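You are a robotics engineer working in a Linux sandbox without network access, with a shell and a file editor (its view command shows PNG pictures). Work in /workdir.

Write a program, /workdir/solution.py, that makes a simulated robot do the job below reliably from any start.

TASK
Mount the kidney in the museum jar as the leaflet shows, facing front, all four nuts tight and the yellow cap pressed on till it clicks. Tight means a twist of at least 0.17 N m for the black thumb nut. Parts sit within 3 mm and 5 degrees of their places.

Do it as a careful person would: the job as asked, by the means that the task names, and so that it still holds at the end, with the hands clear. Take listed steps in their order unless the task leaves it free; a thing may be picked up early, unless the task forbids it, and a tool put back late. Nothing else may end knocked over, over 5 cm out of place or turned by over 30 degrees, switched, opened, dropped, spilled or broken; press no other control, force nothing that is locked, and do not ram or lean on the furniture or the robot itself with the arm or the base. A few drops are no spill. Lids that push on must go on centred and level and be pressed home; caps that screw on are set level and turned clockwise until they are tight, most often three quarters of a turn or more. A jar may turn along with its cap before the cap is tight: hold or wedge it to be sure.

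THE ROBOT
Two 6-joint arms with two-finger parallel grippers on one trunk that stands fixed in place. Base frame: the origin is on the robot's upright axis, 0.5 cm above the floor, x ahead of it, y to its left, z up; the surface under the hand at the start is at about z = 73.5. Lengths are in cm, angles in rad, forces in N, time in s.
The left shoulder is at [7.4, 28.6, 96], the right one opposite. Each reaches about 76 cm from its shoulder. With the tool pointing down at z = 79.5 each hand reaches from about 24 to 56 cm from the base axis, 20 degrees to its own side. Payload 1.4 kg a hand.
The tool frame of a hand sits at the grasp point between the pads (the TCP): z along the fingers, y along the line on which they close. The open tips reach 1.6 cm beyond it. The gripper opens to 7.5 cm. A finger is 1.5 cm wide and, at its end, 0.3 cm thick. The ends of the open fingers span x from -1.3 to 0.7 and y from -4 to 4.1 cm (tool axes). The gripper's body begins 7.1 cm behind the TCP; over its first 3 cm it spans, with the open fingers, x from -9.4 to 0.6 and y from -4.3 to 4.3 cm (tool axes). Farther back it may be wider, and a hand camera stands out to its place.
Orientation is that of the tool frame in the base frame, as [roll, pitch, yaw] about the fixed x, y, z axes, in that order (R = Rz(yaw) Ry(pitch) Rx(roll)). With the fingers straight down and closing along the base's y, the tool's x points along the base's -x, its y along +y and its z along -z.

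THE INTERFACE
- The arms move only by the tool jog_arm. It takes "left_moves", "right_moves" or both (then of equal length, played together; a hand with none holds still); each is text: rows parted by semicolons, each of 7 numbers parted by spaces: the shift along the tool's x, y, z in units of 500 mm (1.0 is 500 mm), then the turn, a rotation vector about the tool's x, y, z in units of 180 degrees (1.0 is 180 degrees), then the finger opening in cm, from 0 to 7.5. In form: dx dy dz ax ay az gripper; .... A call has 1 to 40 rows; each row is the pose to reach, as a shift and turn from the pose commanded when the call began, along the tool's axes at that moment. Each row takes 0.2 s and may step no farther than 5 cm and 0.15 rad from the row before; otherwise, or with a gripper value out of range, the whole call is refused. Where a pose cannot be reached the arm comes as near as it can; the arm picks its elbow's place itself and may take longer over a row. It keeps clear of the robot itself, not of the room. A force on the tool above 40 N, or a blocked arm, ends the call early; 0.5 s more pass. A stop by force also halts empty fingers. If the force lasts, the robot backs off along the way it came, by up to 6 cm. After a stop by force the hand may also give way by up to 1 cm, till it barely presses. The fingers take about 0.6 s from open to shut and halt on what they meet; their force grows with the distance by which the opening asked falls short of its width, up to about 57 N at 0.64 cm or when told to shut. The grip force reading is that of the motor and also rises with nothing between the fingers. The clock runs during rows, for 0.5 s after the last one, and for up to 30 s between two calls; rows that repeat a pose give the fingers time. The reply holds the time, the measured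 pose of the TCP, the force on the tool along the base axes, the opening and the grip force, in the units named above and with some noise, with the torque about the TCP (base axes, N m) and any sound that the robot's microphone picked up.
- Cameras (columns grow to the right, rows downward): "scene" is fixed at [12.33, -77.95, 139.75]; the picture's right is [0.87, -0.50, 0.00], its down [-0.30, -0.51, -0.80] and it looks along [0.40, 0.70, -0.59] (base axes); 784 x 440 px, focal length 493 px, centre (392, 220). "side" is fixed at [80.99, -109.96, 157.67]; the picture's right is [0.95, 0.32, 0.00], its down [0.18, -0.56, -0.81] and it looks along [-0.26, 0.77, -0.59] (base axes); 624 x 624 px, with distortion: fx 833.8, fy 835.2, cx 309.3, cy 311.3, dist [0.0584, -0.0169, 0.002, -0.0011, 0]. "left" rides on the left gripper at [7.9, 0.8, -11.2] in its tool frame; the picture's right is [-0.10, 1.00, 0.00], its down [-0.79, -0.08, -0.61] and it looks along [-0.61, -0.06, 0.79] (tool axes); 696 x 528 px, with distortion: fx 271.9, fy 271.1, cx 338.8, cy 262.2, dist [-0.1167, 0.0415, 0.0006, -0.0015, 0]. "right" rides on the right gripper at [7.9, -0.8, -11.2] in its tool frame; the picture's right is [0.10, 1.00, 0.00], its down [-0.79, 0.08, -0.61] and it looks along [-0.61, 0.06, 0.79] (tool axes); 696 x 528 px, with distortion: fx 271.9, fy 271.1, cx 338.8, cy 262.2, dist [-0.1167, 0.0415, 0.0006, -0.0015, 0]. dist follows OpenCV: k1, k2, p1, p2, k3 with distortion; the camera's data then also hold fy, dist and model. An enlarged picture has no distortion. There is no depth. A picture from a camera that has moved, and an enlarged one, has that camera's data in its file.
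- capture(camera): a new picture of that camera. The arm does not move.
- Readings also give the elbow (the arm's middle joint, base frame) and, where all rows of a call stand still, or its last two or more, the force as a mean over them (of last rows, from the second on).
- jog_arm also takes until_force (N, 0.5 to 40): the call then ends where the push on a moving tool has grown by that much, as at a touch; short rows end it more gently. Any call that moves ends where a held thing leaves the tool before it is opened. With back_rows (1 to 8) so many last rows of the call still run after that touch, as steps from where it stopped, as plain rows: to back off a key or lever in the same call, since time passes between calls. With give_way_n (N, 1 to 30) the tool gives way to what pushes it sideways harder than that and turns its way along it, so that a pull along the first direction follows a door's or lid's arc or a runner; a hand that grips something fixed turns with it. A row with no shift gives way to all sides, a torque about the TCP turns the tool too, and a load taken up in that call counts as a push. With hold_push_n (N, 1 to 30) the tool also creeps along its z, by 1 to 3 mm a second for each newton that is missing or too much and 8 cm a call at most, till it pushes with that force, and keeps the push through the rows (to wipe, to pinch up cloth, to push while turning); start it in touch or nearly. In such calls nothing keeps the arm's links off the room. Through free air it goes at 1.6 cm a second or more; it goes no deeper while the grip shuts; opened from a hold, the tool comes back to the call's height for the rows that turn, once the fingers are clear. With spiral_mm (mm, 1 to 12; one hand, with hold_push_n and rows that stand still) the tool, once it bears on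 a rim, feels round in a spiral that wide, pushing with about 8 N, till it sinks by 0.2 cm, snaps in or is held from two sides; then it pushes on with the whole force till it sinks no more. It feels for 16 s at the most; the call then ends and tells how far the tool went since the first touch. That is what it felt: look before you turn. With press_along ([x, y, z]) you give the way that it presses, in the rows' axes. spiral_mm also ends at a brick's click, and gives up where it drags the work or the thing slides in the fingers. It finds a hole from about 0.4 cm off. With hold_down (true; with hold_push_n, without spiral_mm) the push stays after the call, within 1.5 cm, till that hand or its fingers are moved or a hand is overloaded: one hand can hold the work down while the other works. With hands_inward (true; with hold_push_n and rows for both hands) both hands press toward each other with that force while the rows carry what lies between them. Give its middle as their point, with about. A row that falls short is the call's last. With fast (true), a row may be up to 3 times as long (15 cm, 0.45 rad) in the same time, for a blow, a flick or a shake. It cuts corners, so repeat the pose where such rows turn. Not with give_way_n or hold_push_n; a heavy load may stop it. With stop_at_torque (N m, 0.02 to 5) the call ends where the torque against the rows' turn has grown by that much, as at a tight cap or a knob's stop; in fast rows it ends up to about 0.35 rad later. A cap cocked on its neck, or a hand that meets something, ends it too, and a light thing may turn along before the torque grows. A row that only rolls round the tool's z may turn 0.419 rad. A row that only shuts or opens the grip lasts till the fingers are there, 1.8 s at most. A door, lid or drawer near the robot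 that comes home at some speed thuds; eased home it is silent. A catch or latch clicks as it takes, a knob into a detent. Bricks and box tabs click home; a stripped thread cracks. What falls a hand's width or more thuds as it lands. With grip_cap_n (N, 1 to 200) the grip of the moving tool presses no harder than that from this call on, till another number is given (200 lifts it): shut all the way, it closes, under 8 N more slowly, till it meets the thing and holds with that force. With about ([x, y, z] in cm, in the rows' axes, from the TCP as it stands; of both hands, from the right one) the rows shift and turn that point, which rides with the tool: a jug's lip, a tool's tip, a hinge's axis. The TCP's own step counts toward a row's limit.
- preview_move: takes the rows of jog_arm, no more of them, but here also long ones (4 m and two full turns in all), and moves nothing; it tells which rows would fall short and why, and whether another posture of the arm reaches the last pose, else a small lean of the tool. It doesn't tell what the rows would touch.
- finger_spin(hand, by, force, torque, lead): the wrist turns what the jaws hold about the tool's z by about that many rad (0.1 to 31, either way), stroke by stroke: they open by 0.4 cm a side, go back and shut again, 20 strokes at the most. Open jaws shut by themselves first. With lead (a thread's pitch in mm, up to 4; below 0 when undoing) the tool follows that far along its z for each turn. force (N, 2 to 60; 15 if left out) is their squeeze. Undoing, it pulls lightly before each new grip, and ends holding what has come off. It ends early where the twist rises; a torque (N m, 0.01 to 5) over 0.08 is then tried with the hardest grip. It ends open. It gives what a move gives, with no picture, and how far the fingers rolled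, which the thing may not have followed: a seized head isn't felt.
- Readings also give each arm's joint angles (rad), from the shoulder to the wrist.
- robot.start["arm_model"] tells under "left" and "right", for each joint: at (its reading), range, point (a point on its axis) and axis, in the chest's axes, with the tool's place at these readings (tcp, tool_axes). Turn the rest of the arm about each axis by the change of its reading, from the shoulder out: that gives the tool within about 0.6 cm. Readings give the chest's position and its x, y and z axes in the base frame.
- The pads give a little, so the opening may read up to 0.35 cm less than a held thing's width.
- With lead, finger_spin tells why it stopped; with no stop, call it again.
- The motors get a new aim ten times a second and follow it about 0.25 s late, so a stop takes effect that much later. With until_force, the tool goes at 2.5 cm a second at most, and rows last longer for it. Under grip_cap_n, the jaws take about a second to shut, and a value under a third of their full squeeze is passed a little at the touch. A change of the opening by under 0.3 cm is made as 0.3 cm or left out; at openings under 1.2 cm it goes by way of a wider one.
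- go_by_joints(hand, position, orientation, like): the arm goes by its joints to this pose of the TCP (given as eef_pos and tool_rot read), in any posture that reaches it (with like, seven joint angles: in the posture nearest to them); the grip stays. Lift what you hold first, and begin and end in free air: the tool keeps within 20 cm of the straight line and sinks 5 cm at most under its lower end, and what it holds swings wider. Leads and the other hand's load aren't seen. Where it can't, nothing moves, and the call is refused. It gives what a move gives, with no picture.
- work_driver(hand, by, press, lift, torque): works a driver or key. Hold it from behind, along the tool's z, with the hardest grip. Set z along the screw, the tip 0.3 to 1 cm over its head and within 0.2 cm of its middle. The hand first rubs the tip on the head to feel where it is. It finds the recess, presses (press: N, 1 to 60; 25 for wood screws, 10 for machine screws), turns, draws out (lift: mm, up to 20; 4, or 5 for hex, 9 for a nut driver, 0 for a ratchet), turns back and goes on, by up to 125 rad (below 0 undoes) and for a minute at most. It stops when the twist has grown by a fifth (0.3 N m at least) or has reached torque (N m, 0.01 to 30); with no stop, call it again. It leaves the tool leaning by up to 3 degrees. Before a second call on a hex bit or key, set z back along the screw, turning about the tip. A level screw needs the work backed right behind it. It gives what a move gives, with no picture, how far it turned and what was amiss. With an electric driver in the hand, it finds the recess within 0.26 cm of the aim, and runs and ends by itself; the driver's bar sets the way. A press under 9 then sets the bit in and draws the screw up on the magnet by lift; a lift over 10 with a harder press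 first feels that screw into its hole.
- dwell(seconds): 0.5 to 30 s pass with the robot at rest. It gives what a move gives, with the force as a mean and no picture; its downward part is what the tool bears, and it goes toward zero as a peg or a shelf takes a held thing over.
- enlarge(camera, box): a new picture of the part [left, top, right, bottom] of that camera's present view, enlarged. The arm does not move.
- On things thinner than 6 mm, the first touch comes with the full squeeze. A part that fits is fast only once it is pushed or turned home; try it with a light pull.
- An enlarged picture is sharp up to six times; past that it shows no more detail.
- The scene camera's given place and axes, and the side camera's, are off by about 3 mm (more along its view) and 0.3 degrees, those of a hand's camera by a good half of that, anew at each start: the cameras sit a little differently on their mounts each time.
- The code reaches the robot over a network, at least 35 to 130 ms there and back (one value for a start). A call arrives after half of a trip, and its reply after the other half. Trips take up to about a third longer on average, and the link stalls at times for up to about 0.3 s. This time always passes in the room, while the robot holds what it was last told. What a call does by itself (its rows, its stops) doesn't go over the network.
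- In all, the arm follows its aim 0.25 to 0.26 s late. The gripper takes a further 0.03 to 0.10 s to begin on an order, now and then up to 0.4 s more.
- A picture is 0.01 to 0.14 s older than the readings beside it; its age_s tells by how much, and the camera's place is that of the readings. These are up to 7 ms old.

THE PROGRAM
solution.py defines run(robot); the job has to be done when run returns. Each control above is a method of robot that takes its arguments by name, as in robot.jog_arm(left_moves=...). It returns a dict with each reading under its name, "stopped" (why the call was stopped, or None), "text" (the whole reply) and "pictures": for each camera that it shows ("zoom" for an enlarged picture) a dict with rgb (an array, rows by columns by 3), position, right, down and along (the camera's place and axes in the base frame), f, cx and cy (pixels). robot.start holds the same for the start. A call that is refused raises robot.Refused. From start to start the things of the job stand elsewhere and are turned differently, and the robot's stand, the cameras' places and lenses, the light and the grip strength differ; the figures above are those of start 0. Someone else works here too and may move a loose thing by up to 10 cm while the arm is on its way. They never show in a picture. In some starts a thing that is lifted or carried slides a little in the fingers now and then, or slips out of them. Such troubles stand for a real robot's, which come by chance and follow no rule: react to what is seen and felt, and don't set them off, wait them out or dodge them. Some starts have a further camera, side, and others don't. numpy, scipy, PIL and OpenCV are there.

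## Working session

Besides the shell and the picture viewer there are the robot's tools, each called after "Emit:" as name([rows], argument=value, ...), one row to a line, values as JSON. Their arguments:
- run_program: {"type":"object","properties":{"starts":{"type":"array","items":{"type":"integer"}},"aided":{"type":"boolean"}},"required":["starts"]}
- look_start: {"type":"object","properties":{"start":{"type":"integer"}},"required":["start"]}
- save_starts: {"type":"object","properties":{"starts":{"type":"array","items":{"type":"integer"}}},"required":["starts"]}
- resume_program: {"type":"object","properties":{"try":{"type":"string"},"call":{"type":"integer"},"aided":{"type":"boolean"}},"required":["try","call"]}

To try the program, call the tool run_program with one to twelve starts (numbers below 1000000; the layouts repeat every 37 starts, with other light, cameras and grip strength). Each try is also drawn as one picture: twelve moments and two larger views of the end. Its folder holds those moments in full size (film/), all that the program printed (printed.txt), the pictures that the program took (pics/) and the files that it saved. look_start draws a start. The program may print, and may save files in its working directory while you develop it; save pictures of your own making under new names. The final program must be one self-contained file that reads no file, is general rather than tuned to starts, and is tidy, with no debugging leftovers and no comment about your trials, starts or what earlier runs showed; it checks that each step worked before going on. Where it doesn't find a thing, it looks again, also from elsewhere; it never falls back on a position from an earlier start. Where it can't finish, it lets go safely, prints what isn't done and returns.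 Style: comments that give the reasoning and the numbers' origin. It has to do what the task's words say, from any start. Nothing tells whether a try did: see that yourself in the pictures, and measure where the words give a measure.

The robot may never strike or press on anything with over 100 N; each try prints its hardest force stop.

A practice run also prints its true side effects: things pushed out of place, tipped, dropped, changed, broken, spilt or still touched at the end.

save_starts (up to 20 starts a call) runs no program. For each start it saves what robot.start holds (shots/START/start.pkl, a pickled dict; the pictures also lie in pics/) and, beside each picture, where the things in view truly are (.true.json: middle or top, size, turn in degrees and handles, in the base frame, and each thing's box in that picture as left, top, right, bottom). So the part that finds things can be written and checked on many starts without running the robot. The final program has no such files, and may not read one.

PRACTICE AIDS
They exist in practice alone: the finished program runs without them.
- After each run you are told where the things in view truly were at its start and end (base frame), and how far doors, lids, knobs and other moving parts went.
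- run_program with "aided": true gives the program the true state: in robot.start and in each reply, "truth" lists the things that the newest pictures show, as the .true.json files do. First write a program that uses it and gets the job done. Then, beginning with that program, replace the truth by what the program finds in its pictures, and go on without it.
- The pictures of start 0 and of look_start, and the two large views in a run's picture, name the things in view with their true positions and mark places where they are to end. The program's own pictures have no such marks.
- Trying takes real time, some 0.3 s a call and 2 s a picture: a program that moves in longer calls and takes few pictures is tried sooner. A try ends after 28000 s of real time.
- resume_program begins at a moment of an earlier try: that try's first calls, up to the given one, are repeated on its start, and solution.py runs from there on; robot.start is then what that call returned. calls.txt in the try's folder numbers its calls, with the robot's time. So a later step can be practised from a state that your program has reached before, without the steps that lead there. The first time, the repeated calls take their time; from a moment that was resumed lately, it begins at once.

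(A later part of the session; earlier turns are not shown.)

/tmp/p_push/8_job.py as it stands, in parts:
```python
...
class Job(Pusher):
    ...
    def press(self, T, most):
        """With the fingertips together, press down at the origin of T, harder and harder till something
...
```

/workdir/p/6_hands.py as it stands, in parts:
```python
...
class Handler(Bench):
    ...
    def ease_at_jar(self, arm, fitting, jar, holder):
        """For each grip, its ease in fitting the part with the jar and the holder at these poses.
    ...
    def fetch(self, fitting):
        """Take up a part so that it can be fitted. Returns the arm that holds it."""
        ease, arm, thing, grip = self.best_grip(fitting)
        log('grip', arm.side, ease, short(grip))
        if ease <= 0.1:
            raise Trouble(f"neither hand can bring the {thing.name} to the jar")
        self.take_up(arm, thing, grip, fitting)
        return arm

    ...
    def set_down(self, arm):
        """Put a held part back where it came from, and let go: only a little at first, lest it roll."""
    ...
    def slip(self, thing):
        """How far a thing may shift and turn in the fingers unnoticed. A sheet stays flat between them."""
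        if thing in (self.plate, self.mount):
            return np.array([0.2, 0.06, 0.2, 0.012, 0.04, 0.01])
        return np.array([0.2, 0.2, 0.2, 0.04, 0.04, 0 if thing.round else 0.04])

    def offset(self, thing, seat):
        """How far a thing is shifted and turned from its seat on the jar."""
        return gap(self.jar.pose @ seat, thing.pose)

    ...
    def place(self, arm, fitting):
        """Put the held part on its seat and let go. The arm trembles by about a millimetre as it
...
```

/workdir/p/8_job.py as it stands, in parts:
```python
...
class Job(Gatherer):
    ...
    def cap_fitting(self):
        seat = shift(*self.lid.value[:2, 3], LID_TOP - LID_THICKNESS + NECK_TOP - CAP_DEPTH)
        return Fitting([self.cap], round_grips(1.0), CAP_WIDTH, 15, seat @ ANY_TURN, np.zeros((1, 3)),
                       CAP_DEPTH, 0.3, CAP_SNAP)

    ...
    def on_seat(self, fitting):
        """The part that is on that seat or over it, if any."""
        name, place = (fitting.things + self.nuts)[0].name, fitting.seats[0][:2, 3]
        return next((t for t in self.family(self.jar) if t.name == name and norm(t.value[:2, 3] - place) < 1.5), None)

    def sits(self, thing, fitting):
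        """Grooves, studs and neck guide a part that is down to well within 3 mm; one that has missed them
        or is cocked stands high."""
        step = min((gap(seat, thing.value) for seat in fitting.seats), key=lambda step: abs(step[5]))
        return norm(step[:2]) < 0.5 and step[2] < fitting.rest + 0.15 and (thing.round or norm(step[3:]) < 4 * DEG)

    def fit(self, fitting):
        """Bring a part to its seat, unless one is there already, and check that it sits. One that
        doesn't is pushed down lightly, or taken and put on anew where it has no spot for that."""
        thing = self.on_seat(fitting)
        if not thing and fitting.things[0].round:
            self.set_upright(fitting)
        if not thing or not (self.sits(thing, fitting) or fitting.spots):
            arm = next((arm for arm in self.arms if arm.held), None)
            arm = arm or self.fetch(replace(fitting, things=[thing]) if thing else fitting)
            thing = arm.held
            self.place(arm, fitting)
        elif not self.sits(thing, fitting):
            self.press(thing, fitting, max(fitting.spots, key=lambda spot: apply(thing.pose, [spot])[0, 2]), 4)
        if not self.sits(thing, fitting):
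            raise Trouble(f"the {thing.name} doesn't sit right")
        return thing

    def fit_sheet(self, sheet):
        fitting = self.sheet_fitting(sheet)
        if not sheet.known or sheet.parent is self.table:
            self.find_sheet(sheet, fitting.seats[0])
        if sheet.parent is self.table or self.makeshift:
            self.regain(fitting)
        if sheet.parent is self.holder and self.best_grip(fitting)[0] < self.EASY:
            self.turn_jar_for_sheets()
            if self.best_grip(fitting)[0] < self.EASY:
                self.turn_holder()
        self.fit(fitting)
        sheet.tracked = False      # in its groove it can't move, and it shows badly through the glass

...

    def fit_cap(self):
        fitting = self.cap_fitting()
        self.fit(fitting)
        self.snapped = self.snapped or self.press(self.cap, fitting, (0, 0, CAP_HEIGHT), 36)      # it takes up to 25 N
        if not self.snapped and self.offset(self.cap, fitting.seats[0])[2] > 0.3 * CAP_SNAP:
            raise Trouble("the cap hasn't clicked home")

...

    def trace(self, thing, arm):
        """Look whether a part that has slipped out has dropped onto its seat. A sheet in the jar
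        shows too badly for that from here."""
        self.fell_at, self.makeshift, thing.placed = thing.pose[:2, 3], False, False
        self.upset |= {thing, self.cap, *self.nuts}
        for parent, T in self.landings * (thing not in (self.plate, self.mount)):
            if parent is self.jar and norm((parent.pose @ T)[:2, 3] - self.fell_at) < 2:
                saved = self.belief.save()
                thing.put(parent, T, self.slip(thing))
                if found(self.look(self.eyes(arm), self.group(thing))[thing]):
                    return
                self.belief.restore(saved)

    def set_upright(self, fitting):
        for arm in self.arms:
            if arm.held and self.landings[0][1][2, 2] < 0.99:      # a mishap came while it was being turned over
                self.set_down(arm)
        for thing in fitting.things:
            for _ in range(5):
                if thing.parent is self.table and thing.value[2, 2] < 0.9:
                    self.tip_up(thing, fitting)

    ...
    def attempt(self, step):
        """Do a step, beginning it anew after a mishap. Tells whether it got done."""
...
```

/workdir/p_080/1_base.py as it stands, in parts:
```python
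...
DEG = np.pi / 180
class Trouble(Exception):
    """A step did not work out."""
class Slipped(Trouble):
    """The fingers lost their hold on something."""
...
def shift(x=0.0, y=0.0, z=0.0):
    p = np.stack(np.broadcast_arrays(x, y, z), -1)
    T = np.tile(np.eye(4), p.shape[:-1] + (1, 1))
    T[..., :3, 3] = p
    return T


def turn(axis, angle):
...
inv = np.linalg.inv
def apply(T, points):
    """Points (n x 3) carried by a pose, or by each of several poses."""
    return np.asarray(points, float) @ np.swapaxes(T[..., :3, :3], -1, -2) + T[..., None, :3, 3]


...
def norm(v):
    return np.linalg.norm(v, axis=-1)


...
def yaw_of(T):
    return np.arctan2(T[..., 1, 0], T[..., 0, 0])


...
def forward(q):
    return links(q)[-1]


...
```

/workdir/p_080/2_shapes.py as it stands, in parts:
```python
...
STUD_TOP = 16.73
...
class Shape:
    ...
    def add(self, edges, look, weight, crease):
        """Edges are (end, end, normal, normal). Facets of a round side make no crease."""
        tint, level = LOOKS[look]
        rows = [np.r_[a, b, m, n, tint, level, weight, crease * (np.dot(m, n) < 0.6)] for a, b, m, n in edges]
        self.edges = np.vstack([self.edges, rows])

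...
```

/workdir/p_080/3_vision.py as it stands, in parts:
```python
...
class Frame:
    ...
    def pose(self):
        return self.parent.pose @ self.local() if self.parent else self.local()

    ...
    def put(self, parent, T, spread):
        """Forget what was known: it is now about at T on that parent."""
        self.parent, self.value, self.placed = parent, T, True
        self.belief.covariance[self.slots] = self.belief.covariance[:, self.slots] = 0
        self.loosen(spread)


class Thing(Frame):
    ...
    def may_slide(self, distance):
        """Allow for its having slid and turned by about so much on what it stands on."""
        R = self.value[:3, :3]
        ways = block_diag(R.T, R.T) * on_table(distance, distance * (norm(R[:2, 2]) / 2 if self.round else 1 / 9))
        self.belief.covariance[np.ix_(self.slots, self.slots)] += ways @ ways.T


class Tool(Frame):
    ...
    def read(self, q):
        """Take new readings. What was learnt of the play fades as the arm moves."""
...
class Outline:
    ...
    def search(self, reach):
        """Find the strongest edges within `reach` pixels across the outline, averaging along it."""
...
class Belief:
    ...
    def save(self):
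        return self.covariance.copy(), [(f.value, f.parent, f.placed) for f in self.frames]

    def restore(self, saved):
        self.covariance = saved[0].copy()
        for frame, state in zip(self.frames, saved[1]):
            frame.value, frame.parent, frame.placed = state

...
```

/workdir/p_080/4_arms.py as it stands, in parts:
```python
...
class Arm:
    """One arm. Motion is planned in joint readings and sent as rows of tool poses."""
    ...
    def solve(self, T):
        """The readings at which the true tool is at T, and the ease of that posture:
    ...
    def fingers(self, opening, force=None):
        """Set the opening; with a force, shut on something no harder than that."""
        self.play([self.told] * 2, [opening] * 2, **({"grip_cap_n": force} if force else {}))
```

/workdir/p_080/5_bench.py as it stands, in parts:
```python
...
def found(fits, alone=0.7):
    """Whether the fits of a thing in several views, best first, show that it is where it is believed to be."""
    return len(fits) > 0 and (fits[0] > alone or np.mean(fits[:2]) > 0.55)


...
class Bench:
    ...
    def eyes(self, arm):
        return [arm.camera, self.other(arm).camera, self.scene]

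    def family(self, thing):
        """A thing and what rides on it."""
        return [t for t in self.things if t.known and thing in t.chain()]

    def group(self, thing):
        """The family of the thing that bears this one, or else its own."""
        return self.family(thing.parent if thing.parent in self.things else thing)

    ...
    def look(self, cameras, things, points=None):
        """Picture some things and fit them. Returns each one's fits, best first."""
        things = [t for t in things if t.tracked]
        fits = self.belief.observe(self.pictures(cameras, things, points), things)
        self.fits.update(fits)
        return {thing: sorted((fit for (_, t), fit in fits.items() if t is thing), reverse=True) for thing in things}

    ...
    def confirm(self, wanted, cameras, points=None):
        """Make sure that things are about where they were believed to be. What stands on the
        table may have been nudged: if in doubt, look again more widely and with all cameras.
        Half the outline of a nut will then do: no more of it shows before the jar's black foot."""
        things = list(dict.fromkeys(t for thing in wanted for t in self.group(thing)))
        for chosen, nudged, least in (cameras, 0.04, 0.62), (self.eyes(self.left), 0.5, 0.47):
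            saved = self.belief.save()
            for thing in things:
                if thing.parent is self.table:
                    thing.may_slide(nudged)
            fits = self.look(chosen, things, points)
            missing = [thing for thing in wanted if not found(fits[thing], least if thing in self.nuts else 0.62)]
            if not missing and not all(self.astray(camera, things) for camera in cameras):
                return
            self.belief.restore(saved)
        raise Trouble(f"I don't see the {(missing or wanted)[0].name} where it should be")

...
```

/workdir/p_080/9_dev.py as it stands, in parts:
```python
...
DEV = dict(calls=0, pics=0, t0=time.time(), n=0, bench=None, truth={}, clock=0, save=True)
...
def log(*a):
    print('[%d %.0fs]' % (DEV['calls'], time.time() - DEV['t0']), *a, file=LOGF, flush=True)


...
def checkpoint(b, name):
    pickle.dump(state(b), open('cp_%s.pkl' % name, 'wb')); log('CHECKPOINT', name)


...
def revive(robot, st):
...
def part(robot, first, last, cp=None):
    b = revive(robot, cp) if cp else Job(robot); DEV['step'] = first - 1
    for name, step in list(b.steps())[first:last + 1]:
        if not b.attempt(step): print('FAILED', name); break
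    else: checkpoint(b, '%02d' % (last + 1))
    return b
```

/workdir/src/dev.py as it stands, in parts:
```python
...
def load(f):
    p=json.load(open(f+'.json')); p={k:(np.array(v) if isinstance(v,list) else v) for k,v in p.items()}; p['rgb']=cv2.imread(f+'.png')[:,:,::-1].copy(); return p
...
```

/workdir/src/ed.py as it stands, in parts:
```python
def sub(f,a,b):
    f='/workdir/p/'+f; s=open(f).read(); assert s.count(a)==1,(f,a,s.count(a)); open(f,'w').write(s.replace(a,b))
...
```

```bash
cd /workdir && cat p/7_slide.py; for f in runs/0[4-8]*_start{23,60,97,134,9,46,83,120}/log.txt; do [ -f $f ] && echo $f $(sed -n '/STEP 6/,/STEP 7/p' $f | grep -E "grip |TROUBLE|anew|lay" | head -3 | cut -d']' -f2- | sed 's/  */ /g' | cut -c1-80| tr '\n' ' '); done
```

```text
# ---------------------------------------------------------------------------
# Sliding things on the table. The wrists bend too little to take the sheets
# from any side, so the holder, and at times the jar, is turned toward the arm
# first, and afterwards put back.
# ---------------------------------------------------------------------------

def slid(T, steps):
    """A pose on the table after steps of x, y and yaw."""
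    x, y, yaw = np.moveaxis(steps, -1, 0)
    return shift(x, y) @ T @ turn("z", yaw)


def slide_between(A, B):
    return np.concatenate([(B - A)[..., :2, 3], wrap(yaw_of(B) - yaw_of(A))[..., None]], -1)


ARC = np.array([1, 1, 7])      # weighs such a step: a turn counts as its arc at the edge of the holder or jar


@dataclass
class Hold:
    grips: np.ndarray      # tool poses on the thing, at several leans
    width: float           # of the thing between the fingers
    approach: np.ndarray   # the shift from which they come
    drawback: float        # what it costs in merit, being less firm than others


class Slider(Handler):
    def __init__(self, robot):
        super().__init__(robot)
        self.homes = {}        # where the things that get slid have to end
        self.sliding = None    # the one that is being slid just now

    def holds(self, thing):
        """The ways to hold a thing for sliding it."""
        if thing is self.jar:      # across the flange
            places = [(6.7, 0, 13.75, 0, 3.0, 0)]
        else:                      # across a front block, or aslant across one or two, to clear the kidney
            places = [(5, -3.4, 2.6, 0, 2.76, 0), (5, -2.41, 2.6, 49, 4.2, 0), (5.16, -3.4, 2.6, 25, 3.25, 0.8)]
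        for x, y, z, slant, width, drawback in places:
            for side in -1, 1:
                way = shift(side * x, y, z) @ turn("z", (90 + side * slant) * DEG)
                approach = shift(z=2) if thing is self.jar else way @ shift(-2, 0, 1.2) @ inv(way)
                yield Hold(way @ leaning(0, np.arange(22, 62, 3) * DEG), width, approach, drawback)

    def space(self, thing, poses):
        """For each of some poses of a thing, its clearance from the other things."""
        points = apply(poses, thing.shape.points)
        return np.min([box_distance(apply(inv(t.pose), points), t.shape.boxes).min(-1)
                       for t in self.things if t.known and thing not in t.chain()], 0)

    def lay_anew(self, fitting):
        """Where no grip does both to take a flat part and to fit it, lay the part near by, where one does."""
        thing, options = fitting.things[0], []
        if thing.parent is not self.table or self.best_grip(fitting)[0] > 0.3:
            return
        now, steps = thing.value, grid(np.arange(-20, 21, 2), np.arange(-24, 25, 3), np.arange(-60, 61, 20) * DEG)
        goals = slid(shift(z=-now[2, 3]) @ thing.pose, steps[norm(steps * ARC).argsort()])
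        goals = goals[(self.space(thing, goals) > 2) & self.on_top(goals[:, :2, 3])]
        for arm in self.arms:
            ease = self.ease_of_taking(arm, thing, fitting)
            grip = fitting.grips[ease.argmax()]
            for goal in goals[(arm.solve(goals @ grip)[1] > 2 * self.EASY) & (ease.max() > 0.1)][:100]:
                thing.value = inv(self.table.pose) @ goal
                if self.ease_of_taking(arm, thing, replace(fitting, grips=grip[None])) > 0.8 * min(ease.max(), 1):
                    options.append((min(self.best_grip(fitting)[0], 2.5) + min(ease.max(), 1), arm, grip, thing.value))
            thing.value = now
        if options:
            _, arm, grip, T = max(options, key=lambda option: option[0])
            log('lay anew', arm.side, short(now), short(T), len(options))
            self.take_up(arm, thing, grip, fitting)
            self.landings = [(self.table, T)]
            self.set_down(arm)
            self.confirm([thing], self.eyes(arm))

    def plan_slide(self, thing, goals, merits, least):
        """The step to the best of some goals that a hand can slide a thing to with at least so much ease,
        with that arm and its hold."""
        steps, family, options = slide_between(thing.pose, goals), self.family(thing), []
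        for hold in self.holds(thing):
            for arm in self.arms:
                at_first = np.min([self.comfort(arm, thing.pose @ T @ hold.grips, hold.width + 0.7, [thing])
                                   for T in (np.eye(4), hold.approach)], 0)
                usable = hold.grips[(at_first > 0.4) & (arm.solve(thing.pose @ hold.grips)[1] > least)]
                at_last = arm.solve(goals[:, None] @ usable)[1]
                options += [(merits[i] + 0.1 * min(ease.max(), at_first.max(), 3) - hold.drawback, steps[i], arm, hold,
                             usable[ease > least]) for i, ease in enumerate(at_last) if (ease > least).any()]
        for _, step, arm, hold, usable in sorted(options, key=lambda option: -option[0]):
            path, opening = slid(thing.pose, np.linspace(step, 0, 5)), hold.width + 0.7
            space = self.space(thing, path)
            if space.min() < min(space[-1] - 0.01, 1.0):
                continue
            ease = self.comfort(arm, thing.pose @ usable, opening, [thing])
            for T in path[0] @ hold.approach, *path:
                left = ease > 0.4
                ease[left] = np.minimum(ease[left], self.comfort(arm, T @ usable[left], opening, family, 0.5))
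            if ease.max() > 0.4:
                return step, arm, usable[ease.argmax()], hold.width, hold.approach
        return None

    def drag(self, arm, thing, width, step):
        """Shut the fingers on a thing and move it by a step. The soft arm has to be told ahead of where it is."""
        start, on_tool = thing.pose, inv(arm.pose) @ thing.pose
        length, told, riding = norm(step * ARC), 0, on_tool

        def gone(T):
            return (slide_between(start, T) * ARC) @ unit(step * ARC)

        if thing is self.jar:      # the inner finger may meet the top of a groove's rib, 0.6 cm before the flange
            self.pinch(arm, thing, width, 50, more=0.75)
        else:
            self.pinch(arm, thing, width, 20)
        for second_go in False, True:
            if second_go:          # the grip yields by up to 10 degrees: see by how much, and make up for it
                thing.may_slide(0.7)
                self.look(self.eyes(arm)[::-1], self.family(thing))
                riding = inv(arm.pose) @ thing.pose
            # A lead of 2.5 cm is more than twice what the jar takes: then the thing is up against something.
            while gone(thing.pose) < length - 0.2 and told < gone(arm.pose @ on_tool) + 2.5:
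                stride = np.clip(length - gone(thing.pose), 0.25, 0.6)
                T = slid(start, step * (told + stride) / length) @ inv(on_tool)
                if arm.solve(T)[1] < 0.05:
                    break
                told += stride
                arm.kick(T)
                thing.value = slid(thing.value, slide_between(thing.pose, arm.pose @ riding))
                log('slide %.1f %.1f of %.1f' % (told, gone(thing.pose), length), short(inv(start) @ arm.pose @ on_tool), arm.width, arm.torque)

    def slide(self, thing, step, arm, grip, width, approach):
        """Go to a thing, slide it by a step, let go and see where it has got to."""
        way_in = arm.solve(arm.line(thing.pose @ grip, thing.pose @ approach @ grip))[0]
        arm.fingers(max(width + 1.5, width + 0.7, key=lambda opening: self.room(arm, way_in, opening).min()))
        self.travel(arm, thing.pose @ approach @ grip, slid(thing.pose, np.linspace(0, step, 3)) @ grip)
        arm.settle(thing.pose @ approach @ grip, within=0.2)
        self.confirm([thing], [arm.camera])
        for share in 1, 0.5, 0:
            T = shift(*approach[:3, 3] * share) @ grip
            arm.glide(thing.pose @ T, 0.5)
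            self.look([arm.camera], self.family(thing))
            arm.settle(thing.pose @ T, within=0.12, tries=4)
        self.sliding = thing
        self.drag(arm, thing, width, step)
        arm.back_off(arm.pose)
        arm.fingers(max(width, arm.width) + 0.6)
        arm.back_off(thing.pose @ approach @ inv(thing.pose) @ arm.pose)
        thing.may_slide(0.5)
        self.confirm([thing], self.eyes(arm))
        self.sliding = None

    def slide_to_best(self, thing, goals, merit):
        """Slide a thing till none of the goals has much more merit than where it stands."""
        merits = np.concatenate([merit(goals[i:i + 60]) for i in range(0, len(goals), 60)])      # lots spare memory
        for _ in range(4):
            better = merits > merit(thing.pose) + 0.7
            choice = thing, goals[better], merits[better]
            plan = better.any() and (self.plan_slide(*choice, 1.5) or self.plan_slide(*choice, 0.5))
            log('plan', thing.name, merit(thing.pose), merits.max(), plan and (plan[0] * [1, 1, 57.3], plan[1].side, short(plan[2])))
            if not plan:
                break
            self.slide(thing, *plan)

    def round_home(self, thing, distance, angle):
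        """Poses within these limits of where a thing stood. The jar is only turned: held by
        its top, it would tip sooner than slide."""
        x, y, _ = slide_between(self.homes[thing], thing.pose)
        places = ([x], [y]) if thing is self.jar else [np.linspace(-distance, distance, 9)] * 2
        steps = grid(*places, np.arange(-angle, angle + 1, 4) * DEG)
        return slid(self.homes[thing], steps[(norm(steps[:, :2]) <= distance) | (thing is self.jar)])

    def bring_in_reach(self, thing, ease_at, distance, angle):
        """Move a thing, as little as will do and within these limits, to where the work on it is easy."""
        def merit(poses):
            ease, step = ease_at(poses), slide_between(self.homes[thing], poses)
            too_far = (abs(step[..., 2]) / DEG - angle).clip(0, None)
            return 2.5 * np.tanh(ease.clip(0, None) / 1.2) + ease.clip(None, 0) - 0.1 * norm(step * ARC) - 0.3 * too_far
        self.slide_to_best(thing, self.round_home(thing, distance, angle), merit)

    def far(self, thing, poses):
        """Things may end 5 cm and 30 degrees from where they stood: the share of that which poses take up."""
        step = slide_between(self.homes[thing], poses)
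        return np.maximum(norm(step[..., :2]) / 5, abs(step[..., 2]) / (30 * DEG))

    def put_back(self, thing):
        if self.far(thing, thing.pose) > 0.6:
            self.slide_to_best(thing, self.round_home(thing, 4, 24), lambda poses: -2 * self.far(thing, poses))
        if self.far(thing, thing.pose) > 0.92:
            raise Trouble(f"I can't get the {thing.name} back to its place")


runs/041_start23/log.txt grip right 2.9353428488618114 (0.54 -4.05 1.24 | 180.0 30.0 -0.0)
runs/042_start23/log.txt grip right 2.9378616781006945 (0.58 -4.05 1.22 | 180.0 32.5 -0.0)
runs/069_start23/log.txt
runs/073_start23/log.txt
runs/045_start60/log.txt grip right 2.9761656973394883 (0.58 -4.05 1.22 | 180.0 32.5 -0.0) TROUBLE the right arm stopped in row 6 (right hand): the held thing left the to grip right 3.0309686672667167 (0.54 -4.05 1.24 | 180.0 30.0 -0.0)
runs/058_start97/log.txt grip right 1.0373366146118697 (0.51 -4.05 1.26 | 180.0 27.5 -0.0)
runs/059_start97/log.txt lay anew 2.773802352104269 right (70.85 -9.14 0.00 | 0.0 -0.0 -4.9) (70.85 -21. grip right 2.802607813747933 (-0.48 -0.66 2.48 | -180.0 52.0 -126.0)
runs/064_start134/log.txt lay anew right (70.36 -9.56 0.00 | -0.0 -0.0 -5.0) (70.36 -18.56 0.00 | 0.0 -0. grip right 2.6498778980405575 (-0.48 -0.66 2.48 | -180.0 52.0 -126.0)
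runs/069_start9/log.txt
runs/073_start9/log.txt
runs/045_start46/log.txt grip left 1.8889995505015587 (-0.82 -4.05 0.97 | 180.0 52.5 180.0)
runs/047_start83/log.txt grip left 0.915418638457723 (-0.74 -4.05 1.07 | 180.0 45.0 180.0)
runs/062_start120/log.txt grip right 0.9368182261037177 (-0.30 -1.12 2.82 | 180.0 56.0 -105.0)
```

```bash
cd /workdir && cp p_080/6_hands.py p_080/8_job.py p/ && python - <<'E'
import sys; sys.path.insert(0,'src')
from ed import *
sub('6_hands.py', '''        """Take up a part so that it can be fitted. Returns the arm that holds it."""
''', '''        """Take up a part so that it can be fitted. Returns the arm that holds it. One that is
        held already is kept, unless it has swung so far in the fingers that it can't reach its seat."""
        for arm in self.arms:
            if arm.held:
                as_held = replace(fitting, grips=inv([arm.held.value]))
                if self.ease_at_jar(arm, as_held, self.jar.pose, self.holder.pose) > 0.1:
                    return arm
                self.set_down(arm)
''')
sub('8_job.py', """            arm = next((arm for arm in self.arms if arm.held), None)
            arm = arm or self.fetch(replace(fitting, things=[thing]) if thing else fitting)
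""", """            arm = self.fetch(replace(fitting, things=[thing]) if thing else fitting)
""")
sub('5_bench.py', '''        Half the outline of a nut will then do: no more of it shows before the jar's black foot."""
''', '''        Half the outline of a nut will then do: no more of it shows before the jar's black foot.
        The covered jar shows badly, so the gasket or the lid on it can vouch for it."""
''')
sub('5_bench.py', """            missing = [thing for thing in wanted if not found(fits[thing], least if thing in self.nuts else 0.62)]
""", """            seen = [thing for thing in fits if found(fits[thing], least if thing in self.nuts else 0.62)]
            seen += [thing.parent for thing in seen if thing in (self.gasket, self.lid)]
            missing = [thing for thing in wanted if thing not in seen]
""")
sub('8_job.py', """    def fit_cap(self):
        fitting = self.cap_fitting()
""", """    def fit_cap(self):
        self.lid.may_slide(0.15)      # the nuts can drag it through the play of its holes
        self.look(self.eyes(self.left), self.family(self.jar), apply(self.lid.pose, self.lid.shape.points))
        fitting = self.cap_fitting()
""")
E
cat > t11.py <<'E'
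import warnings; warnings.simplefilter('ignore')
def run(robot):
    if robot.start['clock'] > 1000:
        part(robot, 11, 12, '/workdir/runs/081_start156/cp_11.pkl')
    else:
        b = revive(robot, pickle.load(open('/workdir/runs/081_start153/s049.pkl', 'rb'))[0])
        a = revive(robot, pickle.load(open('/workdir/runs/081_start153/s045.pkl', 'rb'))[0])
        b = revive(robot, pickle.load(open('/workdir/runs/081_start153/s049.pkl', 'rb'))[0])
        b.landings = [(b.table, a.lid.value)]; DEV['step'] = 5
        print(b.attempt(b.fit_lid))
E
./mk t11.py
```

```text
(no output)
```

Emit:
resume_program(try="081_start153", call=376)

```text
start 153: the program ran to its end; ended at 1127 s after 568 calls; force stops 0; side effects: none; picture: runs/082_start153/film.png
truly, at the start (base frame, cm): blue backing plate middle [52.6, 28.0, 80.9], turned -52.0 degrees; kidney mount middle [47.0, 23.7, 80.9], turned -52.0 degrees; red fibre gasket middle [34.2, 19.4, 76.1], turned -72.0 degrees; clear jar lid middle [78.5, -15.3, 75.9], turned -133.0 degrees; black thumb nut middle [48.7, -4.5, 75.2], turned 68.0 degrees; black thumb nut middle [52.4, -25.2, 75.2], turned 125.0 degrees; black thumb nut middle [65.1, -8.8, 75.2], turned -33.0 degrees; black thumb nut middle [50.7, -19.2, 75.2], turned 12.0 degrees; yellow filler cap middle [57.9, -23.7, 75.3], turned -110.0 degrees; gasket rest middle [34.2, 19.4, 75.2], turned -72.0 degrees; plate holder middle [49.7, 25.8, 76.2], turned -52.0 degrees; museum jar middle [57.1, 3.4, 82.8], turned -60.0 degrees
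truly, at the end (base frame, cm): blue backing plate middle [58.8, 4.3, 82.3], turned -59.0 degrees; kidney mount middle [56.6, 3.0, 82.3], turned -60.0 degrees; red fibre gasket middle [57.2, 3.4, 88.7], turned -60.0 degrees; clear jar lid middle [56.9, 1.7, 92.6], turned -61.0 degrees; black thumb nut middle [48.7, -4.5, 75.2], turned 68.0 degrees; black thumb nut middle [52.4, -25.2, 75.2], turned 125.0 degrees; black thumb nut middle [65.1, -8.8, 75.2], turned -33.0 degrees; black thumb nut middle [50.7, -19.2, 75.2], turned 12.0 degrees; yellow filler cap middle [57.9, -23.7, 75.3], turned -110.0 degrees; gasket rest middle [34.2, 19.4, 75.2], turned -72.0 degrees; plate holder middle [49.6, 25.8, 76.2], turned -52.0 degrees
Mishap: the right arm stopped in row 5 (right hand): the held thing left the tool; the commanded pose is now the measured one
Mishap: I can't find the lid
Mishap: I can't find the lid
Mishap: I can't find the lid
Mishap: I can't find the lid
False
```

Emit:
resume_program(try="081_start156", call=1224)

```text
start 156: the program ran to its end; ended at 2155 s after 94 calls; force stops 0; side effects: none; picture: runs/083_start156/film.png
truly, at the start (base frame, cm): blue backing plate middle [78.3, 15.1, 80.9], turned -123.0 degrees; kidney mount middle [72.4, 18.9, 80.9], turned -123.0 degrees; red fibre gasket middle [53.7, 22.7, 76.1], turned -71.0 degrees; clear jar lid middle [66.0, -27.1, 75.9], turned 146.0 degrees; black thumb nut middle [47.2, -15.0, 75.2], turned 40.0 degrees; black thumb nut middle [45.0, -22.9, 75.2], turned -2.0 degrees; black thumb nut middle [50.8, -21.3, 75.2], turned -1.0 degrees; black thumb nut middle [46.1, -27.2, 75.2], turned -1.0 degrees; yellow filler cap middle [51.2, -47.4, 75.3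], turned -131.0 degrees; museum jar middle [58.9, -3.7, 82.8], turned -88.0 degrees; gasket rest middle [53.7, 22.7, 75.2], turned -71.0 degrees
truly, at the end (base frame, cm): blue backing plate middle [60.8, -3.6, 82.3], turned -89.0 degrees; kidney mount middle [58.3, -3.8, 82.3], turned -89.0 degrees; red fibre gasket middle [59.0, -3.8, 88.7], turned -89.0 degrees; clear jar lid middle [59.0, -3.8, 90.3], turned 91.0 degrees; black thumb nut middle [62.6, 3.2, 90.4], turned -32.0 degrees; black thumb nut middle [54.8, 3.0, 90.4], turned -19.0 degrees; black thumb nut middle [55.2, -10.6, 90.4], turned -37.0 degrees; black thumb nut middle [63.0, -10.4, 90.4], turned 28.0 degrees; yellow filler cap middle [59.0, -3.8, 91.2], turned -124.0 degrees; gasket rest middle [53.7, 22.7, 75.2], turned -71.0 degrees
```

```bash
cd /workdir && ./L 082.153 'STEP 6' 'xxxx' 200 | head -24; ./L 083.156 'STEP 11' 'press|lower' 420 | head -8;  ./m 082.153 3 600 'o051_*'
```

```text
[376 300s] ===== STEP 6 the lid on the gasket clock 0 MB 88
[377 304s] < jog_arm stopped in row 5 (right hand): the held thing left the tool; the commanded pose is now the measured one ['stopped in row 5 (right hand): the held thing left the tool; the commande
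[377 304s] TROUBLE the right arm stopped in row 5 (right hand): the held thing left the tool; the commanded pose is now the measured one
[386 311s] o049 0.5s l:0.93 r:0.93 s:0.87 holder (49.36 25.83 -0.00 | -0.0 -0.0 -52.0) d0.08
[390 315s] o050 0.7s l:0.82/0.87 r:0.82/0.92 s:0.71/0.89 jar (56.88 3.45 0.00 | 0.0 0.0 -59.4) d0.01; gasket (0.06 0.07 14.00 | 0.0 0.0 0.0) d0.00
[394 322s] guess 3.7s lid s(63 -11 0.47) r(46 -10 0.40) s(82 21 0.30) r(40 1 0.32) l(41 5 0.25) s(81 17 0.33) l(38 22 0.26)
[398 330s] o051 4.0s l:0.00 r:-0.07 s:-0.02 lid (61.59 -12.10 0.89 | -0.0 0.0 -150.0) d0.00
[402 338s] o052 3.8s l:-0.04 r:-0.04 s:-0.06 lid (43.54 -10.02 1.08 | 0.0 0.0 -140.0) d0.00
[406 346s] o053 3.1s l:-0.02 r:0.55 s:-0.06 lid (83.25 20.95 1.19 | 1.6 1.1 -57.7) d2.03
[410 354s] o054 4.4s l:-0.02 r:-0.03 s:-0.03 lid (41.28 3.47 0.06 | 0.2 -0.1 -155.0) d0.00
[414 362s] o055 4.2s l:-0.01 r:-0.01 s:-0.03 lid (41.29 3.52 0.05 | -0.2 -0.1 -65.0) d0.00
[420 372s] guess 3.1s lid s(43 -5 0.43) s(42 -8 0.32) s(63 -11 0.44) s(81 17 0.31) l(88 24 0.40) r(97 6 0.35) s(41 5 0.22)
[424 380s] o056 3.8s l:-0.01 r:-0.06 s:-0.03 lid (45.81 -5.25 1.21 | 0.4 0.2 -150.0) d0.00
[428 387s] o057 3.3s l:0.02 r:-0.02 s:-0.05 lid (44.60 -9.16 1.10 | 0.1 -0.2 -60.0) d0.00
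[432 394s] o058 3.8s l:0.01 r:-0.02 s:-0.01 lid (61.60 -12.60 1.36 | -0.4 0.2 -150.0) d0.00
[436 402s] o059 3.6s l:-0.02 r:0.73 s:-0.02 lid (81.06 22.19 0.13 | -24.1 7.3 -43.9) d1.71
[436 403s] guess 1.0s lid r(97 6 0.35) r(56 -16 0.25) r(93 -6 0.29) r(96 -7 0.29) r(91 5 0.24) r(76 -2 0.20) r(88 -6 0.22)
[438 407s] o060 0.5s r:0.46 lid (94.75 5.90 1.62 | 5.7 12.9 -155.7) d2.17
[440 409s] o061 0.5s r:-0.04 lid (56.33 -16.00 0.70 | 0.0 -0.0 -125.0) d0.00
[442 411s] o062 0.5s r:0.49 lid (98.19 -2.47 -0.20 | 4.6 -9.1 -74.4) d5.88
[444 413s] o063 0.5s r:0.50 lid (101.26 -5.68 1.11 | 5.9 5.2 -158.0) d5.12
[446 415s] o064 0.5s r:0.48 lid (97.18 6.65 -0.48 | 5.6 5.5 -156.6) d6.50
[452 425s] guess 3.8s lid s(64 -11 0.39) r(38 6 0.36) s(38 7 0.26) r(42 -4 0.28) s(43 -3 0.29) r(35 17 0.30) r(46 -11 0.29)
[456 432s] o065 3.8s l:0.04 r:0.02 s:-0.05 lid (63.36 -10.96 0.57 | -0.0 0.0 -150.0) d0.00
[1228 2512s] o105 2.9s l:0.72/0.94/0.92/0.88/0.75/0.75/0.81 r:0.83/0.91/0.82/0.61/-/0.78/- s:0.60/0.73/0.75/0.77/0.87/0.85/0.88 jar (58.71 -3.45 0.00 | 0.0 0.0 -88.4) d0.03; gasket (0.07 0.08 14.00 | -0.0 0.0 -0.1) d0.00; lid (0.09 0.10 14.40 | 0.0 0.1 0.0) d0.16; nut (6.79 -3.90 15.20 | 0.1 0.1 -72.0) d0.00; nut (-6.81 3.90 15.20 | -0.4 -0.1 -120.0) d0.00; nut (6.78 3.91 15.19 | 0.5 0.1 -0.0) d0.00; nut (-6.80 -3.91
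[1228 2513s] grip right 3.7523326078587433 (0.73 0.00 1.68 | 180.0 44.0 0.0)
[1233 2518s] o106 0.1s r:0.97 cap (51.22 -47.18 -0.00 | 0.0 -0.0 -180.0) d0.03
[1236 2520s] o107 0.1s r:0.94 cap (51.25 -47.16 -0.00 | 0.0 -0.0 -180.0) d0.03
[1242 2525s] shut 2.64
[1253 2558s] o108 10.3s r:0.91/0.46/0.72/0.81/-/0.86/0.92/- l:0.88/0.54/0.78/0.79/0.89/0.94/0.82/0.86 s:-/0.57/0.79/0.82/0.73/0.71/0.85/- cap (0.56 -0.01 1.67 | 179.7 44.4 0.1) d0.04; jar (58.72 -3.44 0.00 | 0.0 0.0 -88.4) d0.00; gasket (0.08 0.08 14.00 | -0.0 0.0 -0.1) d0.00; lid (0.09 0.10 14.40 | 0.0 0.1 0.0) d0.00; nut (6.79 -3.90 15.20 | 0.1 0.1 -72.0) d0.00; nut (-6.81 3.90 15.20 | -0.4 -0.0 -120.0) d0.00; nut 
[1253 2558s] inspect [ 0. 0.04 2.26 -0.33 -0.41 -0.23] doubt 0.011
[1262 2586s] o109 11.0s r:0.90/0.32/0.83/0.90/-/0.89/-/- l:0.90/0.61/0.73/0.82/0.89/0.92/0.83/0.85 s:-/0.55/0.79/0.81/0.68/0.83/0.87/- cap (0.56 -0.02 1.67 | -179.9 43.9 0.1) d0.01; jar (58.73 -3.43 0.00 | 0.0 0.0 -88.4) d0.01; gasket (0.08 0.08 14.00 | -0.0 0.0 -0.1) d0.00; lid (0.09 0.10 14.40 | 0.0 0.1 0.0) d0.00; nut (6.79 -3.90 15.20 | 0.1 0.1 -72.0) d0.00; nut (-6.81 3.90 15.20 | -0.4 0.0 -120.0) d0.00; nut (6.
```

View /workdir/v/m.jpg

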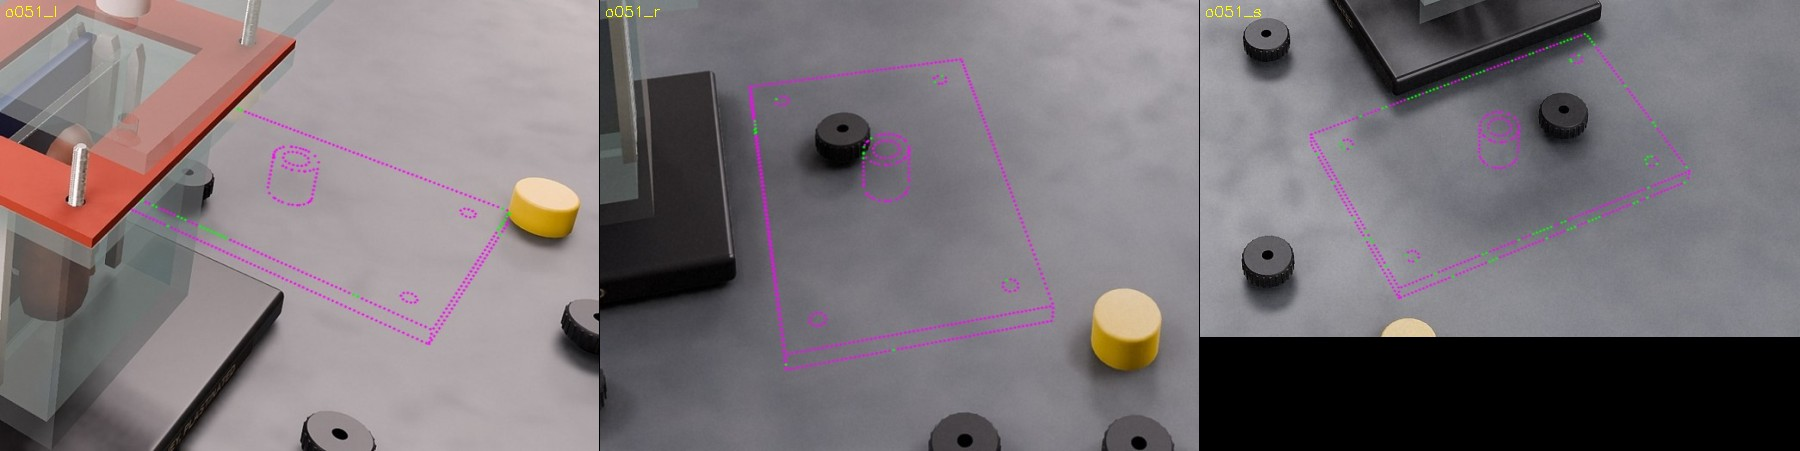

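```bash
cd /workdir && cat src/ed.py && python - <<'E'
import sys; sys.path.insert(0,'src')
from ed import *
s=open('p/8_job.py').read()
a=s.index('    def fit(self, fitting):'); b=s.index('    def fit_sheet(')
s=s[:a]+'''    def fit(self, fitting):
        """Bring a part to its seat, unless one is there already, and check that it sits. One that has stuck
        on its way down is pushed lightly, if it has spots for that; any other is taken and put on anew."""
        thing = self.on_seat(fitting)
        if thing and self.sits(thing, fitting):
            return thing
        if thing and fitting.spots and self.centred_below(thing, fitting, fitting.entry - 1):
            self.press(thing, fitting, max(fitting.spots, key=lambda spot: apply(thing.pose, [spot])[0, 2]), 4)
        else:
            if not thing and fitting.things[0].round:
                self.set_upright(fitting)
            arm = self.fetch(replace(fitting, things=[thing]) if thing else fitting)
            thing = arm.held
            self.place(arm, fitting)
        if not self.sits(thing, fitting):
            raise Trouble(f"the {thing.name} doesn't sit right")
        return thing

'''+s[b:]
a=s.index('    def sits(self'); b=s.index('    def fit(self, fitting):')
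s=s[:a]+'''    def centred_below(self, thing, fitting, height):
        step = self.offset(thing, fitting.seats[0])
        return norm(step[:2]) < 0.5 and step[2] < height

    def sits(self, thing, fitting):
        """Grooves, studs and neck guide a part that is down to well within 3 mm; one that has missed them
        or is cocked stands high."""
        square = thing.round or min(norm(self.offset(thing, seat)[3:]) for seat in fitting.seats) < 4 * DEG
        return square and self.centred_below(thing, fitting, fitting.rest + 0.15)

'''+s[b:]
a=s.index('    def trace(self'); b=s.index('    def set_upright(')
s=s[:a]+'''    def trace(self, thing, arm):
        """Look whether a part that has slipped out has dropped onto its seat, or a flat one onto the
        tops of the studs. A sheet in the jar shows too badly for that from here."""
        self.fell_at, self.makeshift, thing.placed = thing.pose[:2, 3], False, False
        self.upset |= {thing, self.cap, *self.nuts}
        last = inv(self.jar.pose) @ thing.pose
        lies = [(T, self.slip(thing)) for parent, T in self.landings
                if parent is self.jar and norm((T - last)[:2, 3]) < 2 and thing not in (self.plate, self.mount)]
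        if thing in (self.gasket, self.lid) and norm(last[:2, 3]) < 12:
            lies.append((shift(*last[:2, 3] / 2, STUD_TOP) @ turn("z", yaw_of(last)), [2, 2, 0.8, 0.12, 0.12, 0.15]))
        for T, spread in lies:
            saved = self.belief.save()
            thing.put(self.jar, T, spread)
            if found(self.look(self.eyes(arm), self.group(thing))[thing]):
                return
            self.belief.restore(saved)

'''+s[b:]
open('p/8_job.py','w').write(s)
E
sed -i 's/b.landings = \[(b.table, a.lid.value)\]/b.landings = [(b.table, a.lid.value), (b.jar, b.lid_fitting().seats[0])]/' t11.py; ./mk t11.py
```

```text
def sub(f,a,b):
    f='/workdir/p/'+f; s=open(f).read(); assert s.count(a)==1,(f,a,s.count(a)); open(f,'w').write(s.replace(a,b))
def between(f,a,b,new):
    f='/workdir/p/'+f; s=open(f).read(); i=s.index(a); j=s.index(b,i) if b else len(s); open(f,'w').write(s[:i]+new+s[j:])
```

Emit:
resume_program(try="081_start153", call=376)

```text
start 153: the program ran to its end; ended at 556 s after 111 calls; force stops 0; side effects: none; picture: runs/084_start153/film.png
truly, at the start (base frame, cm): blue backing plate middle [52.6, 28.0, 80.9], turned -52.0 degrees; kidney mount middle [47.0, 23.7, 80.9], turned -52.0 degrees; red fibre gasket middle [34.2, 19.4, 76.1], turned -72.0 degrees; clear jar lid middle [78.5, -15.3, 75.9], turned -133.0 degrees; black thumb nut middle [48.7, -4.5, 75.2], turned 68.0 degrees; black thumb nut middle [52.4, -25.2, 75.2], turned 125.0 degrees; black thumb nut middle [65.1, -8.8, 75.2], turned -33.0 degrees; black thumb nut middle [50.7, -19.2, 75.2], turned 12.0 degrees; yellow filler cap middle [57.9, -23.7, 75.3], turned -110.0 degrees; gasket rest middle [34.2, 19.4, 75.2], turned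 -72.0 degrees; plate holder middle [49.7, 25.8, 76.2], turned -52.0 degrees; museum jar middle [57.1, 3.4, 82.8], turned -60.0 degrees
truly, at the end (base frame, cm): blue backing plate middle [58.8, 4.3, 82.3], turned -59.0 degrees; kidney mount middle [56.6, 3.0, 82.3], turned -60.0 degrees; red fibre gasket middle [57.2, 3.3, 88.7], turned -60.0 degrees; clear jar lid middle [57.0, 3.4, 90.3], turned -59.0 degrees; black thumb nut middle [48.7, -4.5, 75.2], turned 68.0 degrees; black thumb nut middle [52.4, -25.2, 75.2], turned 125.0 degrees; black thumb nut middle [65.1, -8.8, 75.2], turned -33.0 degrees; black thumb nut middle [50.7, -19.2, 75.2], turned 12.0 degrees; yellow filler cap middle [57.9, -23.7, 75.3], turned -110.0 degrees; museum jar middle [57.1, 3.4, 82.8], turned -60.0 degrees; plate holder middle [49.6, 25.8, 76.2], turned -52.0 degrees; gasket rest middle [34.2, 19.4, 75.2], turned -72.0 degrees; leaflet middle [93.9, 8.9, 87.8], turned -56.0 degrees
True
```

```bash
cd /workdir && cat > /tmp/s.py <<'E'
import glob,re,collections
rows=[]
for f in sorted(glob.glob('/workdir/runs/*/log.txt')):
    n=int(f.split('/')[-2][:3]); k=int(f.split('start')[1].split('/')[0])
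    if n<45: continue
    t=open(f).read()
    for m in re.finditer(r'===== STEP \d+ the lid on the gasket(.*?)(?====== STEP|\Z)',t,re.S):
        s=m.group(1)
        g=re.search(r'grip \w+ \S+ \((\S+) (\S+) (\S+) \| \S+ (\S+)',s)
        if not g: continue
        import math
        x,y,z,l=map(float,g.groups()); tip = math.hypot(x,y)-1.05*math.sin(math.radians(l))>0.2
        i=re.search(r'inspect \[(.*?)\]',s)
        rows.append((tip,n,k,k%37,s.count('TROUBLE the right arm stopped')+s.count('TROUBLE the left arm stopped'),i and [float(v) for v in i.group(1).split()][3:], re.findall(r'shut (\S+)',s)))
for r in rows:
    if r[0]: print(r)
o=[r for r in rows if not r[0]]; print(len(o), sum(r[4]>0 for r in o), sum(max(map(abs,r[5]))>2.5 for r in o if r[5]))
E
python /tmp/s.py
```

```text
(True, 45, 46, 9, 0, [0.21, -0.06, 0.13], ['1.87'])
(True, 45, 60, 23, 0, [0.2, -0.43, -0.36], ['1.89'])
(True, 47, 83, 9, 0, [0.76, 0.25, 0.13], ['1.9'])
(True, 58, 97, 23, 0, None, [])
(True, 61, 5, 5, 0, None, ['1.89'])
(True, 62, 120, 9, 0, [0.39, 0.49, 0.24], ['1.9'])
(True, 81, 153, 5, 0, [0.31, 0.36, -5.95], ['1.89'])
(True, 81, 157, 9, 0, [0.46, -0.5, 0.08], ['1.88'])
80 2 2
```

```bash
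cd /workdir && cat >> p/9_dev.py <<'E'


def matching(robot, pattern):
    import glob
    def miss(f):
        st = pickle.load(open(f, 'rb')); st = st[0] if isinstance(st, tuple) else st
        return abs(st['last']['clock'] - robot.start['clock']) + sum(norm(np.subtract(st['last'][k], robot.start[k])) for k in ('left_eef_pos', 'right_eef_pos') if k in robot.start)
    f = min(glob.glob('/workdir/runs/' + pattern), key=miss); print(f, round(miss(f), 2)); return f
E
cat > t13.py <<'E'
import warnings; warnings.simplefilter('ignore')
_follow = Arm.follow
RNG = np.random.default_rng(int(time.time() * 1000) % 100000)
DROPPED = set()
def follow(s, corners, pace=4.0):
    if s.held and pace == 2.5 and s.held.name not in DROPPED:
        DROPPED.add(s.held.name)
        c = np.vstack([s.q, np.atleast_2d(corners)])
        fine = np.vstack([np.linspace(a, b, 120) for a, b in zip(c, c[1:])]); P = forward(fine)[:, :3, 3]
        along = np.r_[0, np.cumsum(norm(np.diff(P, axis=0)))]; d = along[-1] - RNG.uniform(0.5, 6)
        _follow(s, fine[along < d][::-9][::-1], pace)
        print('drop', s.held.name, round(d), round(along[-1]))
        s.fingers(s.width + 1.2); _follow(s, s.solve(shift(z=2) @ s.pose)[0]); s.fingers(0, 20); checkpoint(DEV['bench'], 'drop')
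        raise Slipped('test drop')
    return _follow(s, corners, pace)
Arm.follow = follow
def run(robot):
    part(robot, 5, 6, matching(robot, '081_*/cp_05.pkl'))
E
./mk t13.py; grep -h "CHECKPOINT 05" runs/081_start1{54,55,58,60,61}/log.txt
```

```text
[257 535s] CHECKPOINT 05
[210 462s] CHECKPOINT 05
[310 585s] CHECKPOINT 05
[235 506s] CHECKPOINT 05
[167 354s] CHECKPOINT 05
```

Emit:
resume_program(try="081_start161", call=167)

```text
start 161: the program ran to its end; ended at 263 s after 93 calls; force stops 0; side effects: none; picture: runs/085_start161/film.png
truly, at the start (base frame, cm): blue backing plate middle [62.9, 24.6, 79.5], turned -63.0 degrees; kidney mount middle [56.6, 21.4, 79.5], turned -63.0 degrees; red fibre gasket middle [38.3, 27.6, 74.7], turned -55.0 degrees; clear jar lid middle [61.8, -32.4, 74.5], turned -66.0 degrees; black thumb nut middle [50.7, -12.2, 73.8], turned 3.0 degrees; black thumb nut middle [35.0, -18.9, 73.8], turned -140.0 degrees; black thumb nut middle [55.2, -16.5, 73.8], turned 10.0 degrees; black thumb nut middle [51.0, -20.6, 73.8], turned 115.0 degrees; yellow filler cap middle [49.0, -33.7, 73.9], turned -30.0 degrees; gasket rest middle [38.3, 27.6, 73.8], turned -55.0 degrees; museum jar middle [51.3, 0.1, 81.4], turned -83.0 degrees; plate holder middle [59.7, 22.9, 74.8], turned -63.0 degrees
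truly, at the end (base frame, cm): blue backing plate middle [53.3, 0.3, 80.9], turned -83.0 degrees; kidney mount middle [50.7, 0.0, 80.9], turned -83.0 degrees; red fibre gasket middle [49.1, 2.2, 87.3], turned -81.0 degrees; clear jar lid middle [61.8, -32.4, 74.5], turned -66.0 degrees; black thumb nut middle [50.7, -12.2, 73.8], turned 3.0 degrees; black thumb nut middle [35.0, -18.9, 73.8], turned -140.0 degrees; black thumb nut middle [55.2, -16.5, 73.8], turned 10.0 degrees; black thumb nut middle [51.0, -20.6, 73.8], turned 115.0 degrees; yellow filler cap middle [49.0, -33.7, 73.9], turned -30.0 degrees; gasket rest middle [38.3, 27.6, 73.8], turned -55.0 degrees
/workdir/runs/081_start161/cp_05.pkl 0.23
drop gasket 48 51
Mishap: test drop
Mishap: neither hand can bring the gasket to the jar
Mishap: neither hand can bring the gasket to the jar
Mishap: neither hand can bring the gasket to the jar
Mishap: neither hand can bring the gasket to the jar
FAILED the gasket on the jar
```

Emit:
resume_program(try="081_start155", call=210)

```text
start 155: the program ran to its end; ended at 938 s after 569 calls; force stops 0; side effects: none; picture: runs/086_start155/film.png
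truly, at the start (base frame, cm): blue backing plate middle [71.2, 16.4, 79.4], turned -81.0 degrees; kidney mount middle [64.2, 15.3, 79.4], turned -81.0 degrees; red fibre gasket middle [44.2, 25.1, 74.6], turned -111.0 degrees; clear jar lid middle [60.2, -37.9, 74.5], turned 145.0 degrees; black thumb nut middle [40.1, -20.0, 73.7], turned 17.0 degrees; black thumb nut middle [35.9, -13.5, 73.7], turned 56.0 degrees; black thumb nut middle [46.8, -18.6, 73.7], turned 124.0 degrees; black thumb nut middle [35.1, -21.4, 73.7], turned -31.0 degrees; yellow filler cap middle [46.7, -28.4, 73.8], turned -16.0 degrees; museum jar middle [54.5, -3.8, 81.4], turned -92.0 degrees; gasket rest middle [44.2, 25.1, 73.7], turned -111.0 degrees
truly, at the end (base frame, cm): blue backing plate middle [56.4, -4.0, 80.8], turned -92.0 degrees; kidney mount middle [53.9, -3.8, 80.8], turned -92.0 degrees; red fibre gasket middle [54.5, -3.9, 87.2], turned -92.0 degrees; clear jar lid middle [53.0, -6.1, 90.4], turned -93.0 degrees; black thumb nut middle [40.1, -20.0, 73.7], turned 17.0 degrees; black thumb nut middle [35.9, -13.5, 73.7], turned 56.0 degrees; black thumb nut middle [46.8, -18.6, 73.7], turned 124.0 degrees; black thumb nut middle [35.1, -21.4, 73.7], turned -31.0 degrees; yellow filler cap middle [46.7, -28.4, 73.8], turned -16.0 degrees; gasket rest middle [44.2, 25.1, 73.7], turned -111.0 degrees; molar tooth middle [57.9, -63.3, 76.3], turned -92.0 degrees; incisor tooth middle [57.7, -69.1, 76.6], turned -92.0 degrees
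/workdir/runs/081_start155/cp_05.pkl 0.36
drop gasket 48 53
Mishap: test drop
drop lid 51 55
Mishap: test drop
Mishap: I can't find the lid
Mishap: I can't find the lid
Mishap: I can't find the lid
Mishap: I can't find the lid
FAILED the lid on the gasket
```

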